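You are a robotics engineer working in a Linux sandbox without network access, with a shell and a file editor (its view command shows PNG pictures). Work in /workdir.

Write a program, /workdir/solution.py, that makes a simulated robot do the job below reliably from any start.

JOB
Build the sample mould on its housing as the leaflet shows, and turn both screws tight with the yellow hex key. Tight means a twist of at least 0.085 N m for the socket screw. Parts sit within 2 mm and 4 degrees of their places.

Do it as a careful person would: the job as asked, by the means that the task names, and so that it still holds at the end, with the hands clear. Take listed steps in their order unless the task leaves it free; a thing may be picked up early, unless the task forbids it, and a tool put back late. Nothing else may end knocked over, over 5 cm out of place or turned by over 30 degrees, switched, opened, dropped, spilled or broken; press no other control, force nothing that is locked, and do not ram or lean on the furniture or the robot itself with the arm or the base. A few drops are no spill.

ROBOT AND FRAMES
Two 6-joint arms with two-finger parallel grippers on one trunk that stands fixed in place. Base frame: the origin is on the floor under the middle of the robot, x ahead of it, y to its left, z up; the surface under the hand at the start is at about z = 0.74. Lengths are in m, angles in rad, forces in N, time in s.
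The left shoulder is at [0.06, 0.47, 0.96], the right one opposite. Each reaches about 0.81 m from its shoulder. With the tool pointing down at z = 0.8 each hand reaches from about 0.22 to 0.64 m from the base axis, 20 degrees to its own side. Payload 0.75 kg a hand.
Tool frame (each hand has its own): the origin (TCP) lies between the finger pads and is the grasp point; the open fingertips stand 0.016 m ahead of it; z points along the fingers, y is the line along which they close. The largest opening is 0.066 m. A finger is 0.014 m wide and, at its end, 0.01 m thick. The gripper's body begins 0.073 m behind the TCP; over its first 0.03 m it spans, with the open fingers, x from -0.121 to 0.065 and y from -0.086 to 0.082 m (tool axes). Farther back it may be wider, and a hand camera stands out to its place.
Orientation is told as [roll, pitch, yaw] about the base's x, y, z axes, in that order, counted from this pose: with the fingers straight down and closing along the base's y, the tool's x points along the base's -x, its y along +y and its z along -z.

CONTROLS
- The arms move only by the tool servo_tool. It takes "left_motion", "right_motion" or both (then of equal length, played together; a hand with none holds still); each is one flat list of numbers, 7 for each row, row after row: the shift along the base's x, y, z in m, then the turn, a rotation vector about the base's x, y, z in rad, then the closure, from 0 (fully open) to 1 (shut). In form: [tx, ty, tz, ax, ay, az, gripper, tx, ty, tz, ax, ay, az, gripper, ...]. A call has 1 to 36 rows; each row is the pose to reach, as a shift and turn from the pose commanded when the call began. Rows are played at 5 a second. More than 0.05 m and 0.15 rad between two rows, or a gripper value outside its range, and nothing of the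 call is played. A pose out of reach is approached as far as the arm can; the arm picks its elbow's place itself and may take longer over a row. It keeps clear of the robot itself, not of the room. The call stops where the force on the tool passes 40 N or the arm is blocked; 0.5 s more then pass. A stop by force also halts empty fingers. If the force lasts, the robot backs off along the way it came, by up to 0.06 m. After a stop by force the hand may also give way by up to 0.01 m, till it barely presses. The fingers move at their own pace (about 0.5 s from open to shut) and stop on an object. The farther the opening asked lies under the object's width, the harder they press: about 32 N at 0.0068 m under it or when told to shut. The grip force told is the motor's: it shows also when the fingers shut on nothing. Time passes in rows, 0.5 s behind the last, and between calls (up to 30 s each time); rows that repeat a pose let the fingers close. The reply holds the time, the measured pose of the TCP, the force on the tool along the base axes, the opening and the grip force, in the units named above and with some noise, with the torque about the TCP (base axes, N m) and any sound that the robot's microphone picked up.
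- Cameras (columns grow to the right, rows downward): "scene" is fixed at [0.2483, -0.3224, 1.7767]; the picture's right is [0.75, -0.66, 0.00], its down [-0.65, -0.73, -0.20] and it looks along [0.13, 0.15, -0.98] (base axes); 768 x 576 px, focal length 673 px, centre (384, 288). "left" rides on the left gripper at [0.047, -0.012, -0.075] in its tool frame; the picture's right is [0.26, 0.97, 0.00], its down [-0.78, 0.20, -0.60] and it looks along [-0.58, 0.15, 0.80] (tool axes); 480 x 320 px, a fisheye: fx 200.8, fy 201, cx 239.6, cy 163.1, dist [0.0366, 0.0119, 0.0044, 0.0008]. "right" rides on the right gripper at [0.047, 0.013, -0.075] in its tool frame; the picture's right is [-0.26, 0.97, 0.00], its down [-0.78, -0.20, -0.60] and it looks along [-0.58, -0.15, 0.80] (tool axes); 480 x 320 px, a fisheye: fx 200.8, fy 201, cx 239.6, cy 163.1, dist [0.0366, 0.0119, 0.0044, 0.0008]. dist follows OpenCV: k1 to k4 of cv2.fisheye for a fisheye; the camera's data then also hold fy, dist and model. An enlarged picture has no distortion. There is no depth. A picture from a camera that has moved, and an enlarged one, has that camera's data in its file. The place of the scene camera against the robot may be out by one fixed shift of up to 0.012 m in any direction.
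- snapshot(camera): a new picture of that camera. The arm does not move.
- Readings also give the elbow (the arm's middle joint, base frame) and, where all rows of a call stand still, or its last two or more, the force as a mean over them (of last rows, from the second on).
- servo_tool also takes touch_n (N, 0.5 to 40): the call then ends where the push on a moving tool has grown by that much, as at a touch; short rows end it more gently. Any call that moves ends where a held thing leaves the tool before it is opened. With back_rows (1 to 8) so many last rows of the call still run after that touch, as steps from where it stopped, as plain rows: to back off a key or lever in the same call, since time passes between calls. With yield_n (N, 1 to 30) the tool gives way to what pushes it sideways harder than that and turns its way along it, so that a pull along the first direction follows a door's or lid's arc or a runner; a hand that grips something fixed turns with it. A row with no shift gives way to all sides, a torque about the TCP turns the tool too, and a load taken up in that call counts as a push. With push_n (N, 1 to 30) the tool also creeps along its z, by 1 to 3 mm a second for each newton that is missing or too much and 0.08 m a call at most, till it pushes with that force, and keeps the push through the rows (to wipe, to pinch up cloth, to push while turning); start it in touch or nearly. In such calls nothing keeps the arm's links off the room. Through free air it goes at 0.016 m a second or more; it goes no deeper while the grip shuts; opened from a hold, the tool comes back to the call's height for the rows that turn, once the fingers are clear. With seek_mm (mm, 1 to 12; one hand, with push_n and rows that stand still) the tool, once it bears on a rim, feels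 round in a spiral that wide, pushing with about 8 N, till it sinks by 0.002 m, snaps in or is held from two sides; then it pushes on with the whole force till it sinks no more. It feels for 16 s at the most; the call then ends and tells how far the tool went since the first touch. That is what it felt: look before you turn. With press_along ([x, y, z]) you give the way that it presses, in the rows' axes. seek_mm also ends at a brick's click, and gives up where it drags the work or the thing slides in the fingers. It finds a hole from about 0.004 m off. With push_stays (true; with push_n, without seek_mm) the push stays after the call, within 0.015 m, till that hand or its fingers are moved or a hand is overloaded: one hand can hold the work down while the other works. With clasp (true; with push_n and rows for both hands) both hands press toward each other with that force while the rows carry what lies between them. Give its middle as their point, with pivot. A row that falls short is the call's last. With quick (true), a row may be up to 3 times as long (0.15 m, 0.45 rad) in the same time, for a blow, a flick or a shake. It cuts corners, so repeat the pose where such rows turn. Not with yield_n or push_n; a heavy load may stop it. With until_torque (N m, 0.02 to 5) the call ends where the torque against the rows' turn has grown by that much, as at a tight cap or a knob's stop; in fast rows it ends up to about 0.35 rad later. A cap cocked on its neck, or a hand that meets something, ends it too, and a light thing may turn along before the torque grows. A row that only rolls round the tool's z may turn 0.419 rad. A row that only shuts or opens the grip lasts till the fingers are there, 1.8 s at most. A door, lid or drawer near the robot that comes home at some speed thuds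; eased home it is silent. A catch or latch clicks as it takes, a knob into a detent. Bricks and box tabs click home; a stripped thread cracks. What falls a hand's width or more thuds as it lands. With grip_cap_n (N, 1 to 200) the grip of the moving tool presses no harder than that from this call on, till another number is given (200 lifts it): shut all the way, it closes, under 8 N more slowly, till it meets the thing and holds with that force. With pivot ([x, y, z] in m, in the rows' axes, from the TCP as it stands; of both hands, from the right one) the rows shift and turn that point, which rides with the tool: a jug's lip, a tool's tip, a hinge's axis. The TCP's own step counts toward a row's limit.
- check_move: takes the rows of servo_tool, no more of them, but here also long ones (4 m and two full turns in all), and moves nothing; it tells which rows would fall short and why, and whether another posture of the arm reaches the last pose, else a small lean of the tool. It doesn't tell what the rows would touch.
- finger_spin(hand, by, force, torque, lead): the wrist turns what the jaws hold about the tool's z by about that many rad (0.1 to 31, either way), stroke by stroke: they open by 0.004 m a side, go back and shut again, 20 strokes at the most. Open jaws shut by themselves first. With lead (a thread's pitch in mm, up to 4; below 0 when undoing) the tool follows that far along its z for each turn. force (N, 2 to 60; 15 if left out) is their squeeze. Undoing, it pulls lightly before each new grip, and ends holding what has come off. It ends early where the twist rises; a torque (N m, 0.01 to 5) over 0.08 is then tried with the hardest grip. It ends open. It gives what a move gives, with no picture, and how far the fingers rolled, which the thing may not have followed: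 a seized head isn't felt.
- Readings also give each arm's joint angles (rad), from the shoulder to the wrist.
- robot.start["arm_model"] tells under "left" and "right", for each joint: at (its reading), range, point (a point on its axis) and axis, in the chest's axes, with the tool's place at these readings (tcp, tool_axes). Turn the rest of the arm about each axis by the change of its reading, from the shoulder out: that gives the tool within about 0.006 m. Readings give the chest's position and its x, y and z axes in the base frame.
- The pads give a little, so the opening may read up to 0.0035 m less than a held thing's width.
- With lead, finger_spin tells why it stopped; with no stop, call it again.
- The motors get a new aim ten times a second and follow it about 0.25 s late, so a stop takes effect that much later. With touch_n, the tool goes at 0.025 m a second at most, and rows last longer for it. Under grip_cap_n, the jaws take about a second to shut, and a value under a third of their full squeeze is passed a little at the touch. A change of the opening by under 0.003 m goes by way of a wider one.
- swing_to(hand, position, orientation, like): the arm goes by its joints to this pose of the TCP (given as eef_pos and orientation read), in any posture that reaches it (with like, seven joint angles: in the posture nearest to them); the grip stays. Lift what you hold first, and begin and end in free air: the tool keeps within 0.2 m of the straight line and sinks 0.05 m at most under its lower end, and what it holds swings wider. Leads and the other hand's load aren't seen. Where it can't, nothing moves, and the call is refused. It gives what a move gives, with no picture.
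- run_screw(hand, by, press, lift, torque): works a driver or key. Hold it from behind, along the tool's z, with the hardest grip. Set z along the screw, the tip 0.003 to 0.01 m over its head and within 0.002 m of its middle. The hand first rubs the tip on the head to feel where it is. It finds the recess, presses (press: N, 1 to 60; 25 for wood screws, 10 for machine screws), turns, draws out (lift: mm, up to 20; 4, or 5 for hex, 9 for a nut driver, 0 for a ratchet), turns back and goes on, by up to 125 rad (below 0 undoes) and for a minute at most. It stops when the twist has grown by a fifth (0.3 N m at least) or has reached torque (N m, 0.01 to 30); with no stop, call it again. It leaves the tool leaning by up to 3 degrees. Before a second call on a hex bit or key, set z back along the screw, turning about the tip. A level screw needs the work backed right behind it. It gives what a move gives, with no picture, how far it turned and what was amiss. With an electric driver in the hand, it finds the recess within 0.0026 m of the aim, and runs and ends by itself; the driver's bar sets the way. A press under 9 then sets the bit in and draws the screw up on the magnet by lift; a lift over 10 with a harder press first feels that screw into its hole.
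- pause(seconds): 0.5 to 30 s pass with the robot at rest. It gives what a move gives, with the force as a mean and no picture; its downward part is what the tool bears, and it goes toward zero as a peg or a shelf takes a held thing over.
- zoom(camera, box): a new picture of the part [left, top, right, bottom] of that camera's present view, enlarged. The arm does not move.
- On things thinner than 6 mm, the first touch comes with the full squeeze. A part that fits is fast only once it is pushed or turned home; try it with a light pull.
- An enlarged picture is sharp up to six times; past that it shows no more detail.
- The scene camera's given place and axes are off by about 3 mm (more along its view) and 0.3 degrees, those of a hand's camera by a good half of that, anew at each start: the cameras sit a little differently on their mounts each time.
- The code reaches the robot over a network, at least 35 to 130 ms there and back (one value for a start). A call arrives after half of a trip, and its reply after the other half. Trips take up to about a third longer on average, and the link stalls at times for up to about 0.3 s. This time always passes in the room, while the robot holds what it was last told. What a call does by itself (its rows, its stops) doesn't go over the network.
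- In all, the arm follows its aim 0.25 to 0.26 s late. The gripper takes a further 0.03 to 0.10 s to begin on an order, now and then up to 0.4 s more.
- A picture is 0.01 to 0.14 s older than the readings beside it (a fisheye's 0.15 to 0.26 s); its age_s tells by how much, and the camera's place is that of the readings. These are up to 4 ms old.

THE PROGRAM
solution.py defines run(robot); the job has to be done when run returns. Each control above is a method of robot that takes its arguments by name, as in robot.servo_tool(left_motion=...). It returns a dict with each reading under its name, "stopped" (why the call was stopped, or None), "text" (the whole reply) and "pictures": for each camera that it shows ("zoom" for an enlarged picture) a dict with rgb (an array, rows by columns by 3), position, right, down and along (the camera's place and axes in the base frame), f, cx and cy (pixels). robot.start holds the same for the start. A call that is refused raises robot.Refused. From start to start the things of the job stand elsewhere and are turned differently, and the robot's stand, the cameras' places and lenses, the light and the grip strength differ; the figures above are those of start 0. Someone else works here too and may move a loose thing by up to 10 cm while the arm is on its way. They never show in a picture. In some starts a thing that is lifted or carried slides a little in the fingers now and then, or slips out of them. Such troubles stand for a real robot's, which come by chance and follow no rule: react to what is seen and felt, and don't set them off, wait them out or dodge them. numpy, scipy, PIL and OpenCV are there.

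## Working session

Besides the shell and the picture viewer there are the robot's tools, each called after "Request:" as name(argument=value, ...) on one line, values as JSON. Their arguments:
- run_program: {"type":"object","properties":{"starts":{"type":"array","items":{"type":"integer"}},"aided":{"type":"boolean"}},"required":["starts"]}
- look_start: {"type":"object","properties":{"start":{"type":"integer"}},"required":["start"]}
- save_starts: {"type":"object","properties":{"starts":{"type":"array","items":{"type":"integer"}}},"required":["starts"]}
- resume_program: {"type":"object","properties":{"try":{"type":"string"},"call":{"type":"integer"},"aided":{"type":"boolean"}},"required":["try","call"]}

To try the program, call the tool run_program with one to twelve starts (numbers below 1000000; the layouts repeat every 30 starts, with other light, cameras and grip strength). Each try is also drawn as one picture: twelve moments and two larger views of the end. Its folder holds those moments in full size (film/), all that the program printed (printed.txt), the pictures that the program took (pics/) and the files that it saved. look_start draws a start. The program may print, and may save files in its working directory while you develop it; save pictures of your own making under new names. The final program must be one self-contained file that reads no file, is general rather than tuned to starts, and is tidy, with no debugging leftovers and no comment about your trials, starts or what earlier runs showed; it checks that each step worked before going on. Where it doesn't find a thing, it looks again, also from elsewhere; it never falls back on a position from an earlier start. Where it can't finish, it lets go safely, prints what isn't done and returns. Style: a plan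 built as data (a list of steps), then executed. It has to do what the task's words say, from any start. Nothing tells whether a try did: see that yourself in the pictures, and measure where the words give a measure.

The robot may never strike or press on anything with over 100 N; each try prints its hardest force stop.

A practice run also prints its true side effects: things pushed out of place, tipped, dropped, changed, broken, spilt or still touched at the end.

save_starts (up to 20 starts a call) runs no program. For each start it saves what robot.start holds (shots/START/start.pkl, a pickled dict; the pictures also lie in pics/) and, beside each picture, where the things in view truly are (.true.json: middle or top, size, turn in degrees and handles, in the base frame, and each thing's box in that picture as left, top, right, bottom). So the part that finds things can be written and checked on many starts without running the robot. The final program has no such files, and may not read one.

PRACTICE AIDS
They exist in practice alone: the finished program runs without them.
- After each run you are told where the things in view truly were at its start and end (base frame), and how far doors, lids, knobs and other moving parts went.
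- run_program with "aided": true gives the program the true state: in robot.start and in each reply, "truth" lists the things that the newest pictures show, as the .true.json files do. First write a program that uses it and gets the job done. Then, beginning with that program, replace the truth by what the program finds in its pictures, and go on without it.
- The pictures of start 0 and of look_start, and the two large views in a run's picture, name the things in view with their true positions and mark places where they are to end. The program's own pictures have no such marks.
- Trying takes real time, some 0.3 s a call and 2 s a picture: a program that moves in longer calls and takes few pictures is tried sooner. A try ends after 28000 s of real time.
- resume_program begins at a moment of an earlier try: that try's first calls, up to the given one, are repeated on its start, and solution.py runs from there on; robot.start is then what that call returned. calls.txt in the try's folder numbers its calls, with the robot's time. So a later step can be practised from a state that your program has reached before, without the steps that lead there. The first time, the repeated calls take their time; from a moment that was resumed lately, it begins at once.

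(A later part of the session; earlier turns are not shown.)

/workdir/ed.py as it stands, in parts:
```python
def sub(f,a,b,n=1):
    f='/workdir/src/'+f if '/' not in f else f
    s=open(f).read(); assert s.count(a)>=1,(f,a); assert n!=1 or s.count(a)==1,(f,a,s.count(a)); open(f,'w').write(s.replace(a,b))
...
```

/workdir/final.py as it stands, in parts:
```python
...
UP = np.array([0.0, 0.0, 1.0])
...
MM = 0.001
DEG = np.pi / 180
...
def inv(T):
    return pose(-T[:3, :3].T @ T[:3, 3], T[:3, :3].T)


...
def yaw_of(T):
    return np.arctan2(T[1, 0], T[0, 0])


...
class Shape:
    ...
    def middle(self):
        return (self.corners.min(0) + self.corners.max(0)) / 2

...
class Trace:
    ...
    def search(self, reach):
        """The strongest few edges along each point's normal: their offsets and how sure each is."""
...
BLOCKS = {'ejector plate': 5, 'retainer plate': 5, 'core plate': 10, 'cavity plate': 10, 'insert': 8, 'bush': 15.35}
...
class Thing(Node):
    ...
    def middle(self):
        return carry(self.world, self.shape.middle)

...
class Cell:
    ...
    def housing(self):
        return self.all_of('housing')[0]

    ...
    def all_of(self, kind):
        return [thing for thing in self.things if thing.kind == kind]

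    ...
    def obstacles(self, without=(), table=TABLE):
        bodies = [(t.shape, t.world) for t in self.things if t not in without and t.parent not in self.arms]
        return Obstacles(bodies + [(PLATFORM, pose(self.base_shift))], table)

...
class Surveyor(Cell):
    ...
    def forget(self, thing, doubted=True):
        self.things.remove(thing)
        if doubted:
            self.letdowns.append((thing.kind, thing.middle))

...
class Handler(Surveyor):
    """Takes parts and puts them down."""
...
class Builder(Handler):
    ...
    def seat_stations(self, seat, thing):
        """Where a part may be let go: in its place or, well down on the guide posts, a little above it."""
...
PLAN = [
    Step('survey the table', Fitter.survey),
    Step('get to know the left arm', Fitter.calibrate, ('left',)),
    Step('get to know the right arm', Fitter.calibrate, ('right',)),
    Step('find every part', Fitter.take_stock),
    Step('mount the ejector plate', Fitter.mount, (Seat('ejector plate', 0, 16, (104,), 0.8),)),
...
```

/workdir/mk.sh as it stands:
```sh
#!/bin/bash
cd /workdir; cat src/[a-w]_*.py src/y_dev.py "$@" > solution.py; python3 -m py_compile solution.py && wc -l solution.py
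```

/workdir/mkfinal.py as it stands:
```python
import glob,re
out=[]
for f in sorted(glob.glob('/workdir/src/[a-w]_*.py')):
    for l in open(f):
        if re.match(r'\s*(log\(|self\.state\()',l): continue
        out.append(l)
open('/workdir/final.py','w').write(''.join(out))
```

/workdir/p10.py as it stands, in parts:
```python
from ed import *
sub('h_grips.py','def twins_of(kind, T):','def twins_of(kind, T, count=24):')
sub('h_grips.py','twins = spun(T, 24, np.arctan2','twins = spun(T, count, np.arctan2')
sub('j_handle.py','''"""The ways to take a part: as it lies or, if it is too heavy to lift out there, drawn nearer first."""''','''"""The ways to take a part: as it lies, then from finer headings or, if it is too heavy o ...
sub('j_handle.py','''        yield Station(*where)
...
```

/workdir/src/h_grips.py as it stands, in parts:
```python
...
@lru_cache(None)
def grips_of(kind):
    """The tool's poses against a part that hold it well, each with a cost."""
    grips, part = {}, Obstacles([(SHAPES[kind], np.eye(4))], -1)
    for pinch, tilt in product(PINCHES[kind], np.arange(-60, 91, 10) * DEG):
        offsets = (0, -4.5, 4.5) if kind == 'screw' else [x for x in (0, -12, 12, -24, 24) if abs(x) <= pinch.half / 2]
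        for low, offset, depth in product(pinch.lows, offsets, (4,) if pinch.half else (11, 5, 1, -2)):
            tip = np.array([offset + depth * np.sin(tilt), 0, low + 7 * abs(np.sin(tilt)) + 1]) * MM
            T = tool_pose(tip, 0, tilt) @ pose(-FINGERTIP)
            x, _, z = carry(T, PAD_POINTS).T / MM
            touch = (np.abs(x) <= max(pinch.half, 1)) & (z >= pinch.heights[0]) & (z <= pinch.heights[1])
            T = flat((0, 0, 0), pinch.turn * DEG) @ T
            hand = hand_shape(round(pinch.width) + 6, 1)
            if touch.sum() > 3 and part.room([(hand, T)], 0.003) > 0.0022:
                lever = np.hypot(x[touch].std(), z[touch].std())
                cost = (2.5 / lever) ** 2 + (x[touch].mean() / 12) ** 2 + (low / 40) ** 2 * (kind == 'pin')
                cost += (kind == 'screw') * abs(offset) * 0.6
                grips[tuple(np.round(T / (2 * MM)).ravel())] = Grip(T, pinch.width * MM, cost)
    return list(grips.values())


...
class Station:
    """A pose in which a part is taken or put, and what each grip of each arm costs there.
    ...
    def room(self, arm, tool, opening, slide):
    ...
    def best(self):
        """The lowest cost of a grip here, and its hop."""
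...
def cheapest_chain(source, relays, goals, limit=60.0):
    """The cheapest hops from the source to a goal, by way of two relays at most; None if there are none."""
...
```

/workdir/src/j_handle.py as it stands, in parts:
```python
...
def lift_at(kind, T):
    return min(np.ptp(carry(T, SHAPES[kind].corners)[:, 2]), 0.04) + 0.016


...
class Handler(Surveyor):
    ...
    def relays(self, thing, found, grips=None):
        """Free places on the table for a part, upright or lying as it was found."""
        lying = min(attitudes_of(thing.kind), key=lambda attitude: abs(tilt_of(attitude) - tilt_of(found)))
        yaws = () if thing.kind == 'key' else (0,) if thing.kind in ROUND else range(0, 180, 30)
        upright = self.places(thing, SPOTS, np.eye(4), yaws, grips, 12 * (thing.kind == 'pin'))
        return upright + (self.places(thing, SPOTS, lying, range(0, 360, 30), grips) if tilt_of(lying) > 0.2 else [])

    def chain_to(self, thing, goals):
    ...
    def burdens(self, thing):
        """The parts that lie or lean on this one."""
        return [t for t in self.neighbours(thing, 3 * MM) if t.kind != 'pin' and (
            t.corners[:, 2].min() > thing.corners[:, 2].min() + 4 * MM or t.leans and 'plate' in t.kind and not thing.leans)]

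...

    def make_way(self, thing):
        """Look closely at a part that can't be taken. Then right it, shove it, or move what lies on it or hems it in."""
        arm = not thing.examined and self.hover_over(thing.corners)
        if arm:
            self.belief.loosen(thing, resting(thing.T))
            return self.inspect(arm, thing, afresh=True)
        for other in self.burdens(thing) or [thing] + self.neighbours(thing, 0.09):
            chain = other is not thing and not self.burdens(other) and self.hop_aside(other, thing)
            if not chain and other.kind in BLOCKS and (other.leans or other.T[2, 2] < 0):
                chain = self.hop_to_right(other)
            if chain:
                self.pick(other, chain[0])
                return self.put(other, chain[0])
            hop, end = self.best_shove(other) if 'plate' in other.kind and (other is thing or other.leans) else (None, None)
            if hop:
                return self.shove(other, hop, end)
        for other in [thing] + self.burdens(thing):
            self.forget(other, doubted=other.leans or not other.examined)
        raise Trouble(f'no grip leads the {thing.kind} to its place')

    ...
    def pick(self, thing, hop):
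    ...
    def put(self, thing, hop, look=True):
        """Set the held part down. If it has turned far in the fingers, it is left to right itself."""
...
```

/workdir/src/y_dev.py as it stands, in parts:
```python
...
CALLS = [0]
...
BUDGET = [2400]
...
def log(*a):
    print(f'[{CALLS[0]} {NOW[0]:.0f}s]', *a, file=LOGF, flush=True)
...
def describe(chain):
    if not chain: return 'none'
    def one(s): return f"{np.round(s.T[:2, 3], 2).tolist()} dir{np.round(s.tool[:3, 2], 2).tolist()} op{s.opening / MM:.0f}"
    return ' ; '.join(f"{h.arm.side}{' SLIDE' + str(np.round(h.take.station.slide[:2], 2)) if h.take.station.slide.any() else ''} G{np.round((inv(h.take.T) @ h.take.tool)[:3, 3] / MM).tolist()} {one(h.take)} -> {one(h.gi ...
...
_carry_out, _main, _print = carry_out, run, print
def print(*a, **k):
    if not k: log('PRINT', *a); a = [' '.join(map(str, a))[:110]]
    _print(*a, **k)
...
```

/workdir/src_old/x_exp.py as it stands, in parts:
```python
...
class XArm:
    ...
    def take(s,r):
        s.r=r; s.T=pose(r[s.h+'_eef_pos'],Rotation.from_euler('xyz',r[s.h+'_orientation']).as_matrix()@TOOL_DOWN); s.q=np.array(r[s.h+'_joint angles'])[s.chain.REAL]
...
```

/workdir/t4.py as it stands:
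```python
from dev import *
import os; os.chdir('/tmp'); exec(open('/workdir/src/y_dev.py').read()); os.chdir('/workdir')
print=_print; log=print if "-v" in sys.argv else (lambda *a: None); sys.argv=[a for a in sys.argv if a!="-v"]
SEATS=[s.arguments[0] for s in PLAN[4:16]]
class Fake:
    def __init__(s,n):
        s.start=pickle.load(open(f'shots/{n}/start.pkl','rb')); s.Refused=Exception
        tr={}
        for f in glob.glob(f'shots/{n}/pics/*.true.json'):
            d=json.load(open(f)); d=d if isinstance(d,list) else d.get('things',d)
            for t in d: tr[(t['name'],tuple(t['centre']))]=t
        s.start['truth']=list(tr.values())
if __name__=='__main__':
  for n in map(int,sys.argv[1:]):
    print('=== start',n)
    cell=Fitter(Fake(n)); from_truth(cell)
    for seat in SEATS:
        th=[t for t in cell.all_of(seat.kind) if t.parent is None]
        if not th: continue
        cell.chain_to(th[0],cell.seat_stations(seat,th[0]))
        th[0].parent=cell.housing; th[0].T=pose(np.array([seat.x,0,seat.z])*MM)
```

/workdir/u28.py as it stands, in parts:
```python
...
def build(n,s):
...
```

```bash
cd /workdir && cat o1.txt | cut -c1-200 | tail -4; pkill -f u28.py; cat > p11.py <<'E'
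from ed import *
sub('h_grips.py','''def grips_of(kind):
    """The tool's poses against a part that hold it well, each with a cost."""''','''def grips_of(kind, fine=False):
    """The tool's poses against a part that hold it well, each with a cost. The fine choice has more of them."""''')
sub('h_grips.py','np.arange(-60, 91, 10) * DEG):\n        offsets = (0, -4.5','np.arange(-60, 91, 5 if fine else 10) * DEG):\n        offsets = (0, -4.5')
sub('h_grips.py','''if abs(x) <= pinch.half / 2]
''','''if abs(x) <= pinch.half / 2]
        offsets = np.linspace(-0.75, 0.75, 9) * min(pinch.half, 32) if fine else offsets
''')
sub('j_handle.py','''    def make_way(self, thing):''','''    def hop_out(self, thing):
        """A hop that takes a hemmed-in part to a free place, with the best grip of the fine choice."""
        where = self.arms, thing.kind, thing.world, self.obstacles([thing], 0), lift_at(thing.kind, thing.world)
        fine = grips_of(thing.kind, True)
        hop = Station(*where, grips=fine).best()[1]
        grips = hop and [fine[hop.choice % len(fine)]]
        places = grips and self.relays(thing, thing.world, grips)
        return places and cheapest_chain(Station(*where, grips=grips), [], places)

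    def make_way(self, thing):''')
sub('j_handle.py','''        for other in [thing] + self.burdens(thing):
            self.forget(''','''        chain = thing.kind in BLOCKS and not thing.leans and not self.burdens(thing) and self.hop_out(thing)
        if chain:
            self.pick(thing, chain[0])
            return self.put(thing, chain[0])
        for other in [thing] + self.burdens(thing):
            self.forget(''')
E
python3 p11.py; grep -n "^BLOCKS" -A2 src/*.py; cat > u29.py <<'E'
from u28 import *
for s in map(int,sys.argv[2:]):
    cell,th,has=build(int(sys.argv[1]),s); t0=time.time(); c=cell.hop_out(th); print(s,len(grips_of('insert',True)),describe(c),c and (round(c[0].cost,1),round(c[0].take.station.room(c[0].arm,c[0].take.tool,c[0].take.opening,0*UP)/MM,1)),f'{time.time()-t0:.0f}s',flush=True)
    if c:
        h=c[0]; th.T=h.give.T@inv(h.take.T)@h.take.station.T; print('   then',describe(cell.chain_to(th,cell.seat_stations(SEATS[7],th))),flush=True)
print(np.round(cell.housing.middle,3),round(yaw_of(th.world)/DEG),np.round(cell.all_of('leaflet')[0].middle,3),has)
E
(OMP_NUM_THREADS=1 timeout 100 python3 u29.py 20 -3 -9 > o1.txt 2>&1 &); OMP_NUM_THREADS=1 timeout 100 python3 u29.py 20 -6 -13 > o2.txt 2>&1; sleep 2; cat o1.txt o2.txt
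```

```text
20 -6 ['21:inf', '185:14 right dir[ 0.06  0.07 -1.  ] bend0.39', '595:10 right dir[ 0.14  0.22 -0.97] bend0.63']
20 -9 ['15:inf', '134:16 right dir[ 0.06  0.07 -1.  ] bend0.41', '527:10 right dir[ 0.14  0.22 -0.97] bend0.59']
20 -13 ['9:inf', '82:inf', '452:11 right dir[ 0.14  0.22 -0.97] bend0.54']
False [ 0.5   -0.25   0.792] [ 0.592 -0.178  0.748] -41 [] [ 0.79  -0.25   0.873]
src/d_models.py:99:BLOCKS = {'ejector plate': 5, 'retainer plate': 5, 'core plate': 10, 'cavity plate': 10, 'insert': 8, 'bush': 15.35}
src/d_models.py-100-ROUND = ('pin', 'spring', 'screw')
src/d_models.py-101-TWO_FACED = ('retainer plate',)
-3 837 right G[0.0, 9.0, 19.0] [0.59, -0.18] dir[0.06, 0.07, -1.0] op60 -> [0.36, -0.3] dir[-0.08, -0.04, -1.0] op60 (np.float64(13.3), np.float64(1.8)) 3s
   then right G[-2.0, 0.0, 28.0] [0.36, -0.3] dir[-0.17, 0.3, -0.94] op46 -> [0.5, -0.25] dir[0.0, 0.34, -0.94] op39
-9 837 right G[0.0, 6.0, 19.0] [0.59, -0.18] dir[0.06, 0.07, -1.0] op60 -> [0.36, -0.3] dir[-0.08, -0.04, -1.0] op60 (np.float64(19.8), np.float64(4.0)) 2s
   then right G[-2.0, 0.0, 28.0] [0.36, -0.3] dir[-0.17, 0.3, -0.94] op46 -> [0.5, -0.25] dir[0.0, 0.34, -0.94] op39
[ 0.5   -0.25   0.792] 120 [ 0.79  -0.25   0.873] False
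-6 837 right G[0.0, 6.0, 19.0] [0.59, -0.18] dir[0.06, 0.07, -1.0] op60 -> [0.36, -0.3] dir[-0.08, -0.04, -1.0] op60 (np.float64(18.9), np.float64(4.0)) 3s
   then right G[-2.0, 0.0, 28.0] [0.36, -0.3] dir[-0.17, 0.3, -0.94] op46 -> [0.5, -0.25] dir[0.0, 0.34, -0.94] op39
-13 837 none None 1s
[ 0.5   -0.25   0.792] -41 [ 0.79  -0.25   0.873] False
```

```bash
cd /workdir && python3 mkfinal.py && python3 lint.py final.py | head -5; (OMP_NUM_THREADS=1 timeout 110 python3 smoke.py 0 0 0 > sm1.txt 2>&1 &) ; (OMP_NUM_THREADS=1 timeout 110 python3 smoke.py 20 2 0.02 > sm2.txt 2>&1 &); for d in runs/02[5-9]_* runs/03*; do echo $(basename $d) $(stat -c %y $d/solution.py | cut -c9-19) dir $(stat -c %z $d | cut -c12-19) film $(stat -c %z $d/film.png 2>/dev/null| cut -c12-19) $(wc -l < $d/calls.txt) $(grep -c "zoom\|snapshot" $d/calls.txt) $(grep -o "cpu [0-9]*" $d/printed.txt); done
```

```text
UNDEFINED top tilt
UNDEFINED top x
UNDEFINED top z
long lines []
comments ['# The parts that may tumble into any attitude, and the height at which their outline is much the same either way up.', "# How many there are, their hue in degrees (or 'dark' or 'grey'), their turns of symmetry, and whether they tip over.", '# -- moving', '# -- looking', '# Two faces to press on: their heading, distance, half length and heights, and how low the fingertips may end.', "# A part's place in the housing's axes, and the heights of its foot at which it meets something on its way; in mm."]
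025_start3 21 11:19:28 dir 16:31:00 film 16:31:00 538 116
026_start10 21 11:46:24 dir 16:31:05 film 16:31:05 474 83
026_start13 21 11:46:24 dir 16:31:05 film 16:31:05 31 11
026_start14 21 11:46:24 dir 16:31:26 film 16:31:26 67 16
026_start2 21 11:46:24 dir 16:31:05 film 16:31:05 193 32
027_start132 21 12:09:01 dir 16:31:28 film 16:31:26 17 15
027_start134 21 12:07:09 dir 16:31:28 film 16:31:26 19 17
027_start163 21 12:09:01 dir 16:31:26 film 16:31:26 14 12
027_start195 21 12:07:07 dir 16:31:27 film 16:31:26 17 15
027_start226 21 12:08:10 dir 16:31:28 film 16:31:26 17 15
027_start258 21 12:08:04 dir 16:31:26 film 16:31:26 14 12
027_start30 21 12:08:12 dir 16:31:28 film 16:31:26 17 15
027_start34 21 12:07:09 dir 16:31:27 film 16:31:26 17 15
027_start67 21 12:08:10 dir 16:31:27 film 16:31:26 16 14
027_start92 21 12:09:01 dir 16:31:26 film 16:31:26 15 13
027_start98 21 12:07:10 dir 16:31:27 film 16:31:26 15 13
028_start34 21 12:45:59 dir 16:31:47 film 16:31:46 569 196 cpu 219
028_start63 21 12:45:59 dir 16:31:47 film 16:31:46 331 102 cpu 150
028_start92 21 12:45:58 dir 16:31:47 film 16:31:46 973 260 cpu 207
028_start98 21 12:46:00 dir 16:31:47 film 16:31:46 522 176 cpu 130
029_start31 21 16:49:04 dir 17:11:14 film 17:11:14 443 191 cpu 254
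029_start35 21 16:48:32 dir 16:50:06 film 16:50:06 19 17
029_start36 21 16:48:32 dir 17:10:39 film 17:10:38 444 184 cpu 222
029_start37 21 16:49:04 dir 17:28:45 film 17:28:45 1040 250 cpu 384
029_start38 21 16:48:32 dir 20:15:10 film 20:15:09 3835 524 cpu 472
029_start39 21 16:48:31 dir 17:46:08 film 17:46:07 1571 394 cpu 468
029_start41 21 16:49:04 dir 18:02:21 film 18:02:21 2229 425 cpu 335
029_start47 21 16:49:03 dir 16:52:22 film 16:52:22 19 17
031_start20 21 21:38:31 dir 22:05:55 film 21:46:19 44 26
031_start21 21 21:38:28 dir 22:05:55 film 21:46:38 87 32
031_start22 21 21:39:11 dir 22:05:55 film 21:48:18 69 32
031_start23 21 21:39:10 dir 22:05:55 film 21:47:58 65 32
031_start24 21 21:39:09 dir 22:05:55 film 21:49:02 78 35
031_start901 21 21:38:29 dir 22:05:55 film 21:46:10 44 26
031_start906 21 21:39:13 dir 22:05:55 film 21:46:48 45 26
031_start913 21 21:38:30 dir 22:05:55 film 21:48:47 130 52
032_start20 21 22:07:08 dir 22:37:33 film 22:37:32 771 236 cpu 287
032_start21 21 22:06:34 dir 23:54:04 film 23:54:04 1835 403 cpu 530
032_start22 21 22:07:05 dir 23:39:47 film 23:39:46 1976 426 cpu 547
032_start23 21 22:06:35 dir 22:36:56 film 22:36:54 775 233 cpu 255
032_start24 21 22:07:06 dir 22:55:38 film 22:55:37 1199 327 cpu 514
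032_start901 21 22:06:35 dir 22:40:45 film 22:40:45 768 457 cpu 414
032_start906 21 22:06:36 dir 22:41:44 film 22:41:43 539 317 cpu 534
032_start913 21 22:07:07 dir 22:48:54 film 22:48:53 940 430 cpu 523
033_start25 22 00:42:40 dir 04:21:32 film 04:21:32 3501 829 cpu 914
033_start26 22 00:42:38 dir 01:28:20 film 01:28:20 887 341 cpu 578
033_start27 22 00:42:32 dir 01:08:56 film 01:08:55 398 272 cpu 355
033_start28 22 00:41:58 dir 02:09:35 film 02:09:34 1406 283 cpu 387
033_start29 22 00:41:58 dir 02:03:57 film 02:03:56 1534 323 cpu 495
033_start45 22 00:41:48 dir 02:03:35 film 02:03:35 1623 333 cpu 472
033_start50 22 00:43:15 dir 01:47:56 film 01:47:55 1270 209 cpu 327
033_start54 22 00:42:38 dir 02:00:19 film 02:00:18 1628 660 cpu 787
033_start907 22 00:41:58 dir 01:35:25 film 01:35:25 729 400 cpu 847
035_start44 22 04:51:59 dir 06:42:54 film 06:42:54 2169 458 cpu 565
035_start48 22 04:52:04 dir 06:12:35 film 06:12:35 1546 330 cpu 451
035_start49 22 04:53:05 dir 06:08:07 film 06:08:06 1416 280 cpu 346
035_start53 22 04:52:04 dir 06:12:52 film 06:12:52 1444 319 cpu 432
035_start55 22 04:53:59 dir 05:34:33 film 05:34:30 709 361 cpu 425
035_start56 22 04:53:16 dir 06:07:48 film 06:07:48 1464 291 cpu 353
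035_start57 22 04:52:01 dir 06:27:41 film 06:27:41 1795 376 cpu 478
035_start84 22 04:53:16 dir 06:11:56 film 06:11:56 1376 281 cpu 383
035_start97 22 04:53:12 dir 06:21:20 film 06:21:19 1361 310 cpu 538
036_start120 22 07:00:08 dir 07:29:14 film 07:29:14 593 212
036_start43 22 07:00:05 dir 08:20:29 film 08:20:28 1525 304
036_start51 22 07:00:07 dir 08:14:57 film 08:14:56 1424 299
036_start75 22 07:00:10 dir 08:18:47 film 08:18:47 1724 362
036_start85 22 07:00:57 dir 08:16:31 film 08:16:31 1331 263
```

```bash
cd /workdir && tail -n 3 sm1.txt sm2.txt; pkill -f smoke.py; cat > e22.py <<'E'


import re
_whole, _sources, _out = run, Handler.sources, Handler.hop_out
FORCE = [0]
def sources(s, thing):
    for k, st in enumerate(_sources(s, thing)):
        behind = thing.middle[0] > s.housing.middle[0] + .06
        if behind and (FORCE[0] == 180 and thing.kind == 'spring' and k == 0 or FORCE[0] == 110 and thing.kind == 'insert'): continue
        if k: log('FURTHER SOURCE', thing.kind, len(st.poses)); _print(CALLS[0], 'further source', thing.kind, len(st.poses))
        yield st
Handler.sources = sources
def hop_out(s, thing):
    c = _out(s, thing); log('HOP OUT', describe(c)); _print(CALLS[0], 'hop out', thing.kind, bool(c)); return c
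Handler.hop_out = hop_out
def run(robot):
    if robot.start.get('truth'):
        FORCE[0] = start = int(re.search(r'start(\d+)', os.getcwd())[1])
        PLAN[:] = PLAN[:10 if start % 30 == 0 else 12] + PLAN[-1:]; BUDGET[0] = 720 if start % 30 == 0 else 900
        _print('partial practice run, up to:', PLAN[-2].title)
    _whole(robot)
E
cp final.py bak/final_037.py; ./mk.sh e22.py
```

```text
==> sm1.txt <==
tighten the second screw True 1255 56s
put the key back True 1288 57s
take the hands away True 1290 57s

==> sm2.txt <==
tighten the second screw True 1076 51s
put the key back True 1108 51s
take the hands away True 1110 52s
3185 solution.py
```

Request:
run_program(starts=[120,150,180,80,110], aided=true)

```text
start 120: the program ran to its end; ended at 642 s after 533 calls; force stops 0; side effects: none; picture: runs/037_start120/film.png
truly, at the start (base frame, m): ejector plate middle [0.416, -0.101, 0.745], turned -173.0 degrees; retainer plate middle [0.592, 0.051, 0.745], turned -87.0 degrees; core plate middle [0.462, 0.029, 0.75], turned -102.0 degrees; core insert middle [0.384, -0.186, 0.748], turned -89.0 degrees; cavity plate middle [0.55, -0.375, 0.75], turned -91.0 degrees; sprue bush middle [0.357, -0.547, 0.753], turned -26.0 degrees; ejector pin middle [0.38, 0.055, 0.78], turned -90.0 degrees; return spring middle [0.657, -0.167, 0.754], turned 146.0 degrees; ejector pin middle [0.38, 0.018, 0.78], turned -90.0 degrees; return spring middle [0.405, -0.381, 0.754], turned 110.0 degrees; socket screw middle [0.295, -0.217, 0.75], turned -8.0 degrees; socket screw middle [0.315, -0.311, 0.75], turned 170.0 degrees; t-handle hex key middle [0.47, -0.53, 0.796], turned -90.0 degrees; leaflet middle [0.794, -0.253, 0.873], turned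 -91.0 degrees
truly, at the end (base frame, m): ejector plate middle [0.55, -0.15, 0.761], turned -90.0 degrees; retainer plate middle [0.55, -0.15, 0.771], turned -90.0 degrees; core plate middle [0.445, -0.037, 0.75], turned -103.0 degrees; core insert middle [0.384, -0.186, 0.748], turned -89.0 degrees; cavity plate middle [0.55, -0.375, 0.75], turned -91.0 degrees; sprue bush middle [0.357, -0.547, 0.753], turned -26.0 degrees; ejector pin middle [0.551, -0.137, 0.796], turned -103.0 degrees; return spring middle [0.55, -0.112, 0.79], turned -161.0 degrees; ejector pin middle [0.55, -0.163, 0.796], turned -119.0 degrees; return spring middle [0.55, -0.187, 0.79], turned 36.0 degrees; socket screw middle [0.295, -0.217, 0.75], turned -8.0 degrees; socket screw middle [0.315, -0.311, 0.75], turned 170.0 degrees; t-handle hex key middle [0.47, -0.53, 0.796], turned -90.0 degrees
partial practice run, up to: mount the second return spring
370 further source spring 192
443 further source spring 192
The mould is built and both screws are tight.
calls 533 time 642 cpu 125

start 150: the program ran to its end; ended at 620 s after 524 calls; force stops 0; side effects: none; picture: runs/037_start150/film.png
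truly, at the start (base frame, m): ejector plate middle [0.416, -0.101, 0.745], turned -173.0 degrees; retainer plate middle [0.592, 0.051, 0.745], turned -87.0 degrees; core plate middle [0.462, 0.029, 0.75], turned -102.0 degrees; core insert middle [0.384, -0.186, 0.748], turned -89.0 degrees; cavity plate middle [0.55, -0.375, 0.75], turned -91.0 degrees; sprue bush middle [0.357, -0.547, 0.753], turned -26.0 degrees; ejector pin middle [0.38, 0.055, 0.78], turned -90.0 degrees; return spring middle [0.657, -0.167, 0.754], turned 146.0 degrees; ejector pin middle [0.38, 0.018, 0.78], turned -90.0 degrees; return spring middle [0.405, -0.381, 0.754], turned 110.0 degrees; socket screw middle [0.295, -0.217, 0.75], turned -8.0 degrees; socket screw middle [0.315, -0.311, 0.75], turned 170.0 degrees; t-handle hex key middle [0.47, -0.53, 0.796], turned -90.0 degrees
truly, at the end (base frame, m): ejector plate middle [0.55, -0.15, 0.761], turned -90.0 degrees; retainer plate middle [0.55, -0.15, 0.771], turned -90.0 degrees; core plate middle [0.462, 0.029, 0.75], turned -102.0 degrees; core insert middle [0.384, -0.186, 0.748], turned -89.0 degrees; cavity plate middle [0.55, -0.375, 0.75], turned -91.0 degrees; sprue bush middle [0.357, -0.547, 0.753], turned -26.0 degrees; ejector pin middle [0.55, -0.137, 0.796], turned -105.0 degrees; return spring middle [0.55, -0.112, 0.79], turned -162.0 degrees; ejector pin middle [0.55, -0.163, 0.796], turned -120.0 degrees; return spring middle [0.551, -0.188, 0.79], turned 36.0 degrees; socket screw middle [0.295, -0.217, 0.75], turned -8.0 degrees; socket screw middle [0.315, -0.311, 0.75], turned 170.0 degrees; t-handle hex key middle [0.47, -0.53, 0.796], turned -90.0 degrees
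partial practice run, up to: mount the second return spring
369 further source spring 192
447 further source spring 192
The mould is built and both screws are tight.
calls 524 time 620 cpu 119

start 180: the program ran to its end; ended at 765 s after 716 calls; force stops 0; side effects: none; picture: runs/037_start180/film.png
truly, at the start (base frame, m): ejector plate middle [0.416, -0.101, 0.745], turned -173.0 degrees; retainer plate middle [0.592, 0.051, 0.745], turned -87.0 degrees; core plate middle [0.462, 0.029, 0.75], turned -102.0 degrees; core insert middle [0.384, -0.186, 0.748], turned -89.0 degrees; cavity plate middle [0.55, -0.375, 0.75], turned -91.0 degrees; sprue bush middle [0.357, -0.547, 0.753], turned -26.0 degrees; ejector pin middle [0.38, 0.055, 0.78], turned -90.0 degrees; return spring middle [0.657, -0.167, 0.754], turned 146.0 degrees; ejector pin middle [0.38, 0.018, 0.78], turned -90.0 degrees; return spring middle [0.405, -0.381, 0.754], turned 110.0 degrees; socket screw middle [0.295, -0.217, 0.75], turned -8.0 degrees; socket screw middle [0.315, -0.311, 0.75], turned 170.0 degrees; t-handle hex key middle [0.47, -0.53, 0.796], turned -90.0 degrees
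truly, at the end (base frame, m): ejector plate middle [0.55, -0.15, 0.761], turned -90.0 degrees; retainer plate middle [0.55, -0.15, 0.771], turned -90.0 degrees; core plate middle [0.462, 0.029, 0.75], turned -102.0 degrees; core insert middle [0.384, -0.186, 0.748], turned -89.0 degrees; cavity plate middle [0.55, -0.375, 0.75], turned -91.0 degrees; sprue bush middle [0.357, -0.547, 0.753], turned -26.0 degrees; ejector pin middle [0.55, -0.137, 0.796], turned -105.0 degrees; return spring middle [0.55, -0.112, 0.79], turned -162.0 degrees; ejector pin middle [0.55, -0.163, 0.796], turned -120.0 degrees; return spring middle [0.551, -0.188, 0.79], turned 20.0 degrees; socket screw middle [0.295, -0.217, 0.75], turned -8.0 degrees; socket screw middle [0.315, -0.311, 0.75], turned 170.0 degrees; t-handle hex key middle [0.47, -0.53, 0.796], turned -90.0 degrees
partial practice run, up to: mount the second return spring
570 further source spring 192
642 further source spring 192
The mould is built and both screws are tight.
calls 716 time 765 cpu 129

start 80: the program ran to its end; ended at 904 s after 809 calls; force stops 0; side effects: none; picture: runs/037_start80/film.png
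truly, at the start (base frame, m): ejector plate middle [0.332, -0.262, 0.745], turned 34.0 degrees; retainer plate middle [0.337, 0.101, 0.745], turned 101.0 degrees; core plate middle [0.582, -0.048, 0.75], turned 86.0 degrees; core insert middle [0.592, -0.179, 0.748], turned -41.0 degrees; cavity plate middle [0.636, -0.603, 0.75], turned -39.0 degrees; sprue bush middle [0.616, -0.364, 0.753], turned 101.0 degrees; ejector pin middle [0.33, -0.045, 0.78], turned -90.0 degrees; return spring middle [0.35, -0.408, 0.754], turned 45.0 degrees; ejector pin middle [0.33, -0.082, 0.78], turned -90.0 degrees; return spring middle [0.353, 0.108, 0.764], turned -161.0 degrees; socket screw middle [0.432, -0.532, 0.75], turned -114.0 degrees; socket screw middle [0.245, -0.532, 0.75], turned 35.0 degrees
truly, at the end (base frame, m): ejector plate middle [0.5, -0.25, 0.761], turned -90.0 degrees; retainer plate middle [0.5, -0.25, 0.771], turned 90.0 degrees; core plate middle [0.5, -0.25, 0.816], turned 90.0 degrees; core insert middle [0.501, -0.25, 0.826], turned 90.0 degrees; cavity plate middle [0.636, -0.603, 0.75], turned -39.0 degrees; sprue bush middle [0.616, -0.364, 0.753], turned 101.0 degrees; ejector pin middle [0.5, -0.237, 0.796], turned -109.0 degrees; return spring middle [0.5, -0.288, 0.79], turned 75.0 degrees; ejector pin middle [0.5, -0.263, 0.796], turned 76.0 degrees; return spring middle [0.5, -0.212, 0.79], turned -85.0 degrees; socket screw middle [0.432, -0.532, 0.75], turned -114.0 degrees; socket screw middle [0.245, -0.532, 0.75], turned 35.0 degrees
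partial practice run, up to: set the core insert in
608 further source core plate 2
The mould is built and both screws are tight.
calls 809 time 904 cpu 152

start 110: the program ran to its end; ended at 961 s after 806 calls; force stops 0; side effects: none; picture: runs/037_start110/film.png
truly, at the start (base frame, m): ejector plate middle [0.332, -0.262, 0.745], turned 34.0 degrees; retainer plate middle [0.337, 0.101, 0.745], turned 101.0 degrees; core plate middle [0.582, -0.048, 0.75], turned 86.0 degrees; core insert middle [0.592, -0.179, 0.748], turned -41.0 degrees; cavity plate middle [0.636, -0.603, 0.75], turned -39.0 degrees; sprue bush middle [0.616, -0.364, 0.753], turned 101.0 degrees; ejector pin middle [0.33, -0.045, 0.78], turned -90.0 degrees; return spring middle [0.35, -0.408, 0.754], turned 45.0 degrees; ejector pin middle [0.33, -0.082, 0.78], turned -90.0 degrees; return spring middle [0.353, 0.108, 0.764], turned -161.0 degrees; socket screw middle [0.432, -0.532, 0.75], turned -114.0 degrees; socket screw middle [0.245, -0.532, 0.75], turned 35.0 degrees; t-handle hex key middle [0.42, -0.63, 0.796], turned -90.0 degrees
truly, at the end (base frame, m): ejector plate middle [0.5, -0.25, 0.761], turned -90.0 degrees; retainer plate middle [0.5, -0.25, 0.771], turned 90.0 degrees; core plate middle [0.5, -0.25, 0.816], turned 90.0 degrees; core insert middle [0.501, -0.249, 0.826], turned 90.0 degrees; cavity plate middle [0.636, -0.603, 0.75], turned -39.0 degrees; sprue bush middle [0.616, -0.364, 0.753], turned 101.0 degrees; ejector pin middle [0.5, -0.237, 0.796], turned -124.0 degrees; return spring middle [0.501, -0.288, 0.79], turned 90.0 degrees; ejector pin middle [0.5, -0.263, 0.796], turned 77.0 degrees; return spring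 middle [0.501, -0.212, 0.79], turned 73.0 degrees; socket screw middle [0.432, -0.532, 0.75], turned -114.0 degrees; socket screw middle [0.245, -0.532, 0.75], turned 35.0 degrees; t-handle hex key middle [0.42, -0.63, 0.796], turned -90.0 degrees
partial practice run, up to: set the core insert in
573 further source core plate 2
Trouble at "mount the core plate": the core plate has left the right hand
703 hop out insert True
The mould is built and both screws are tight.
calls 806 time 961 cpu 149
```

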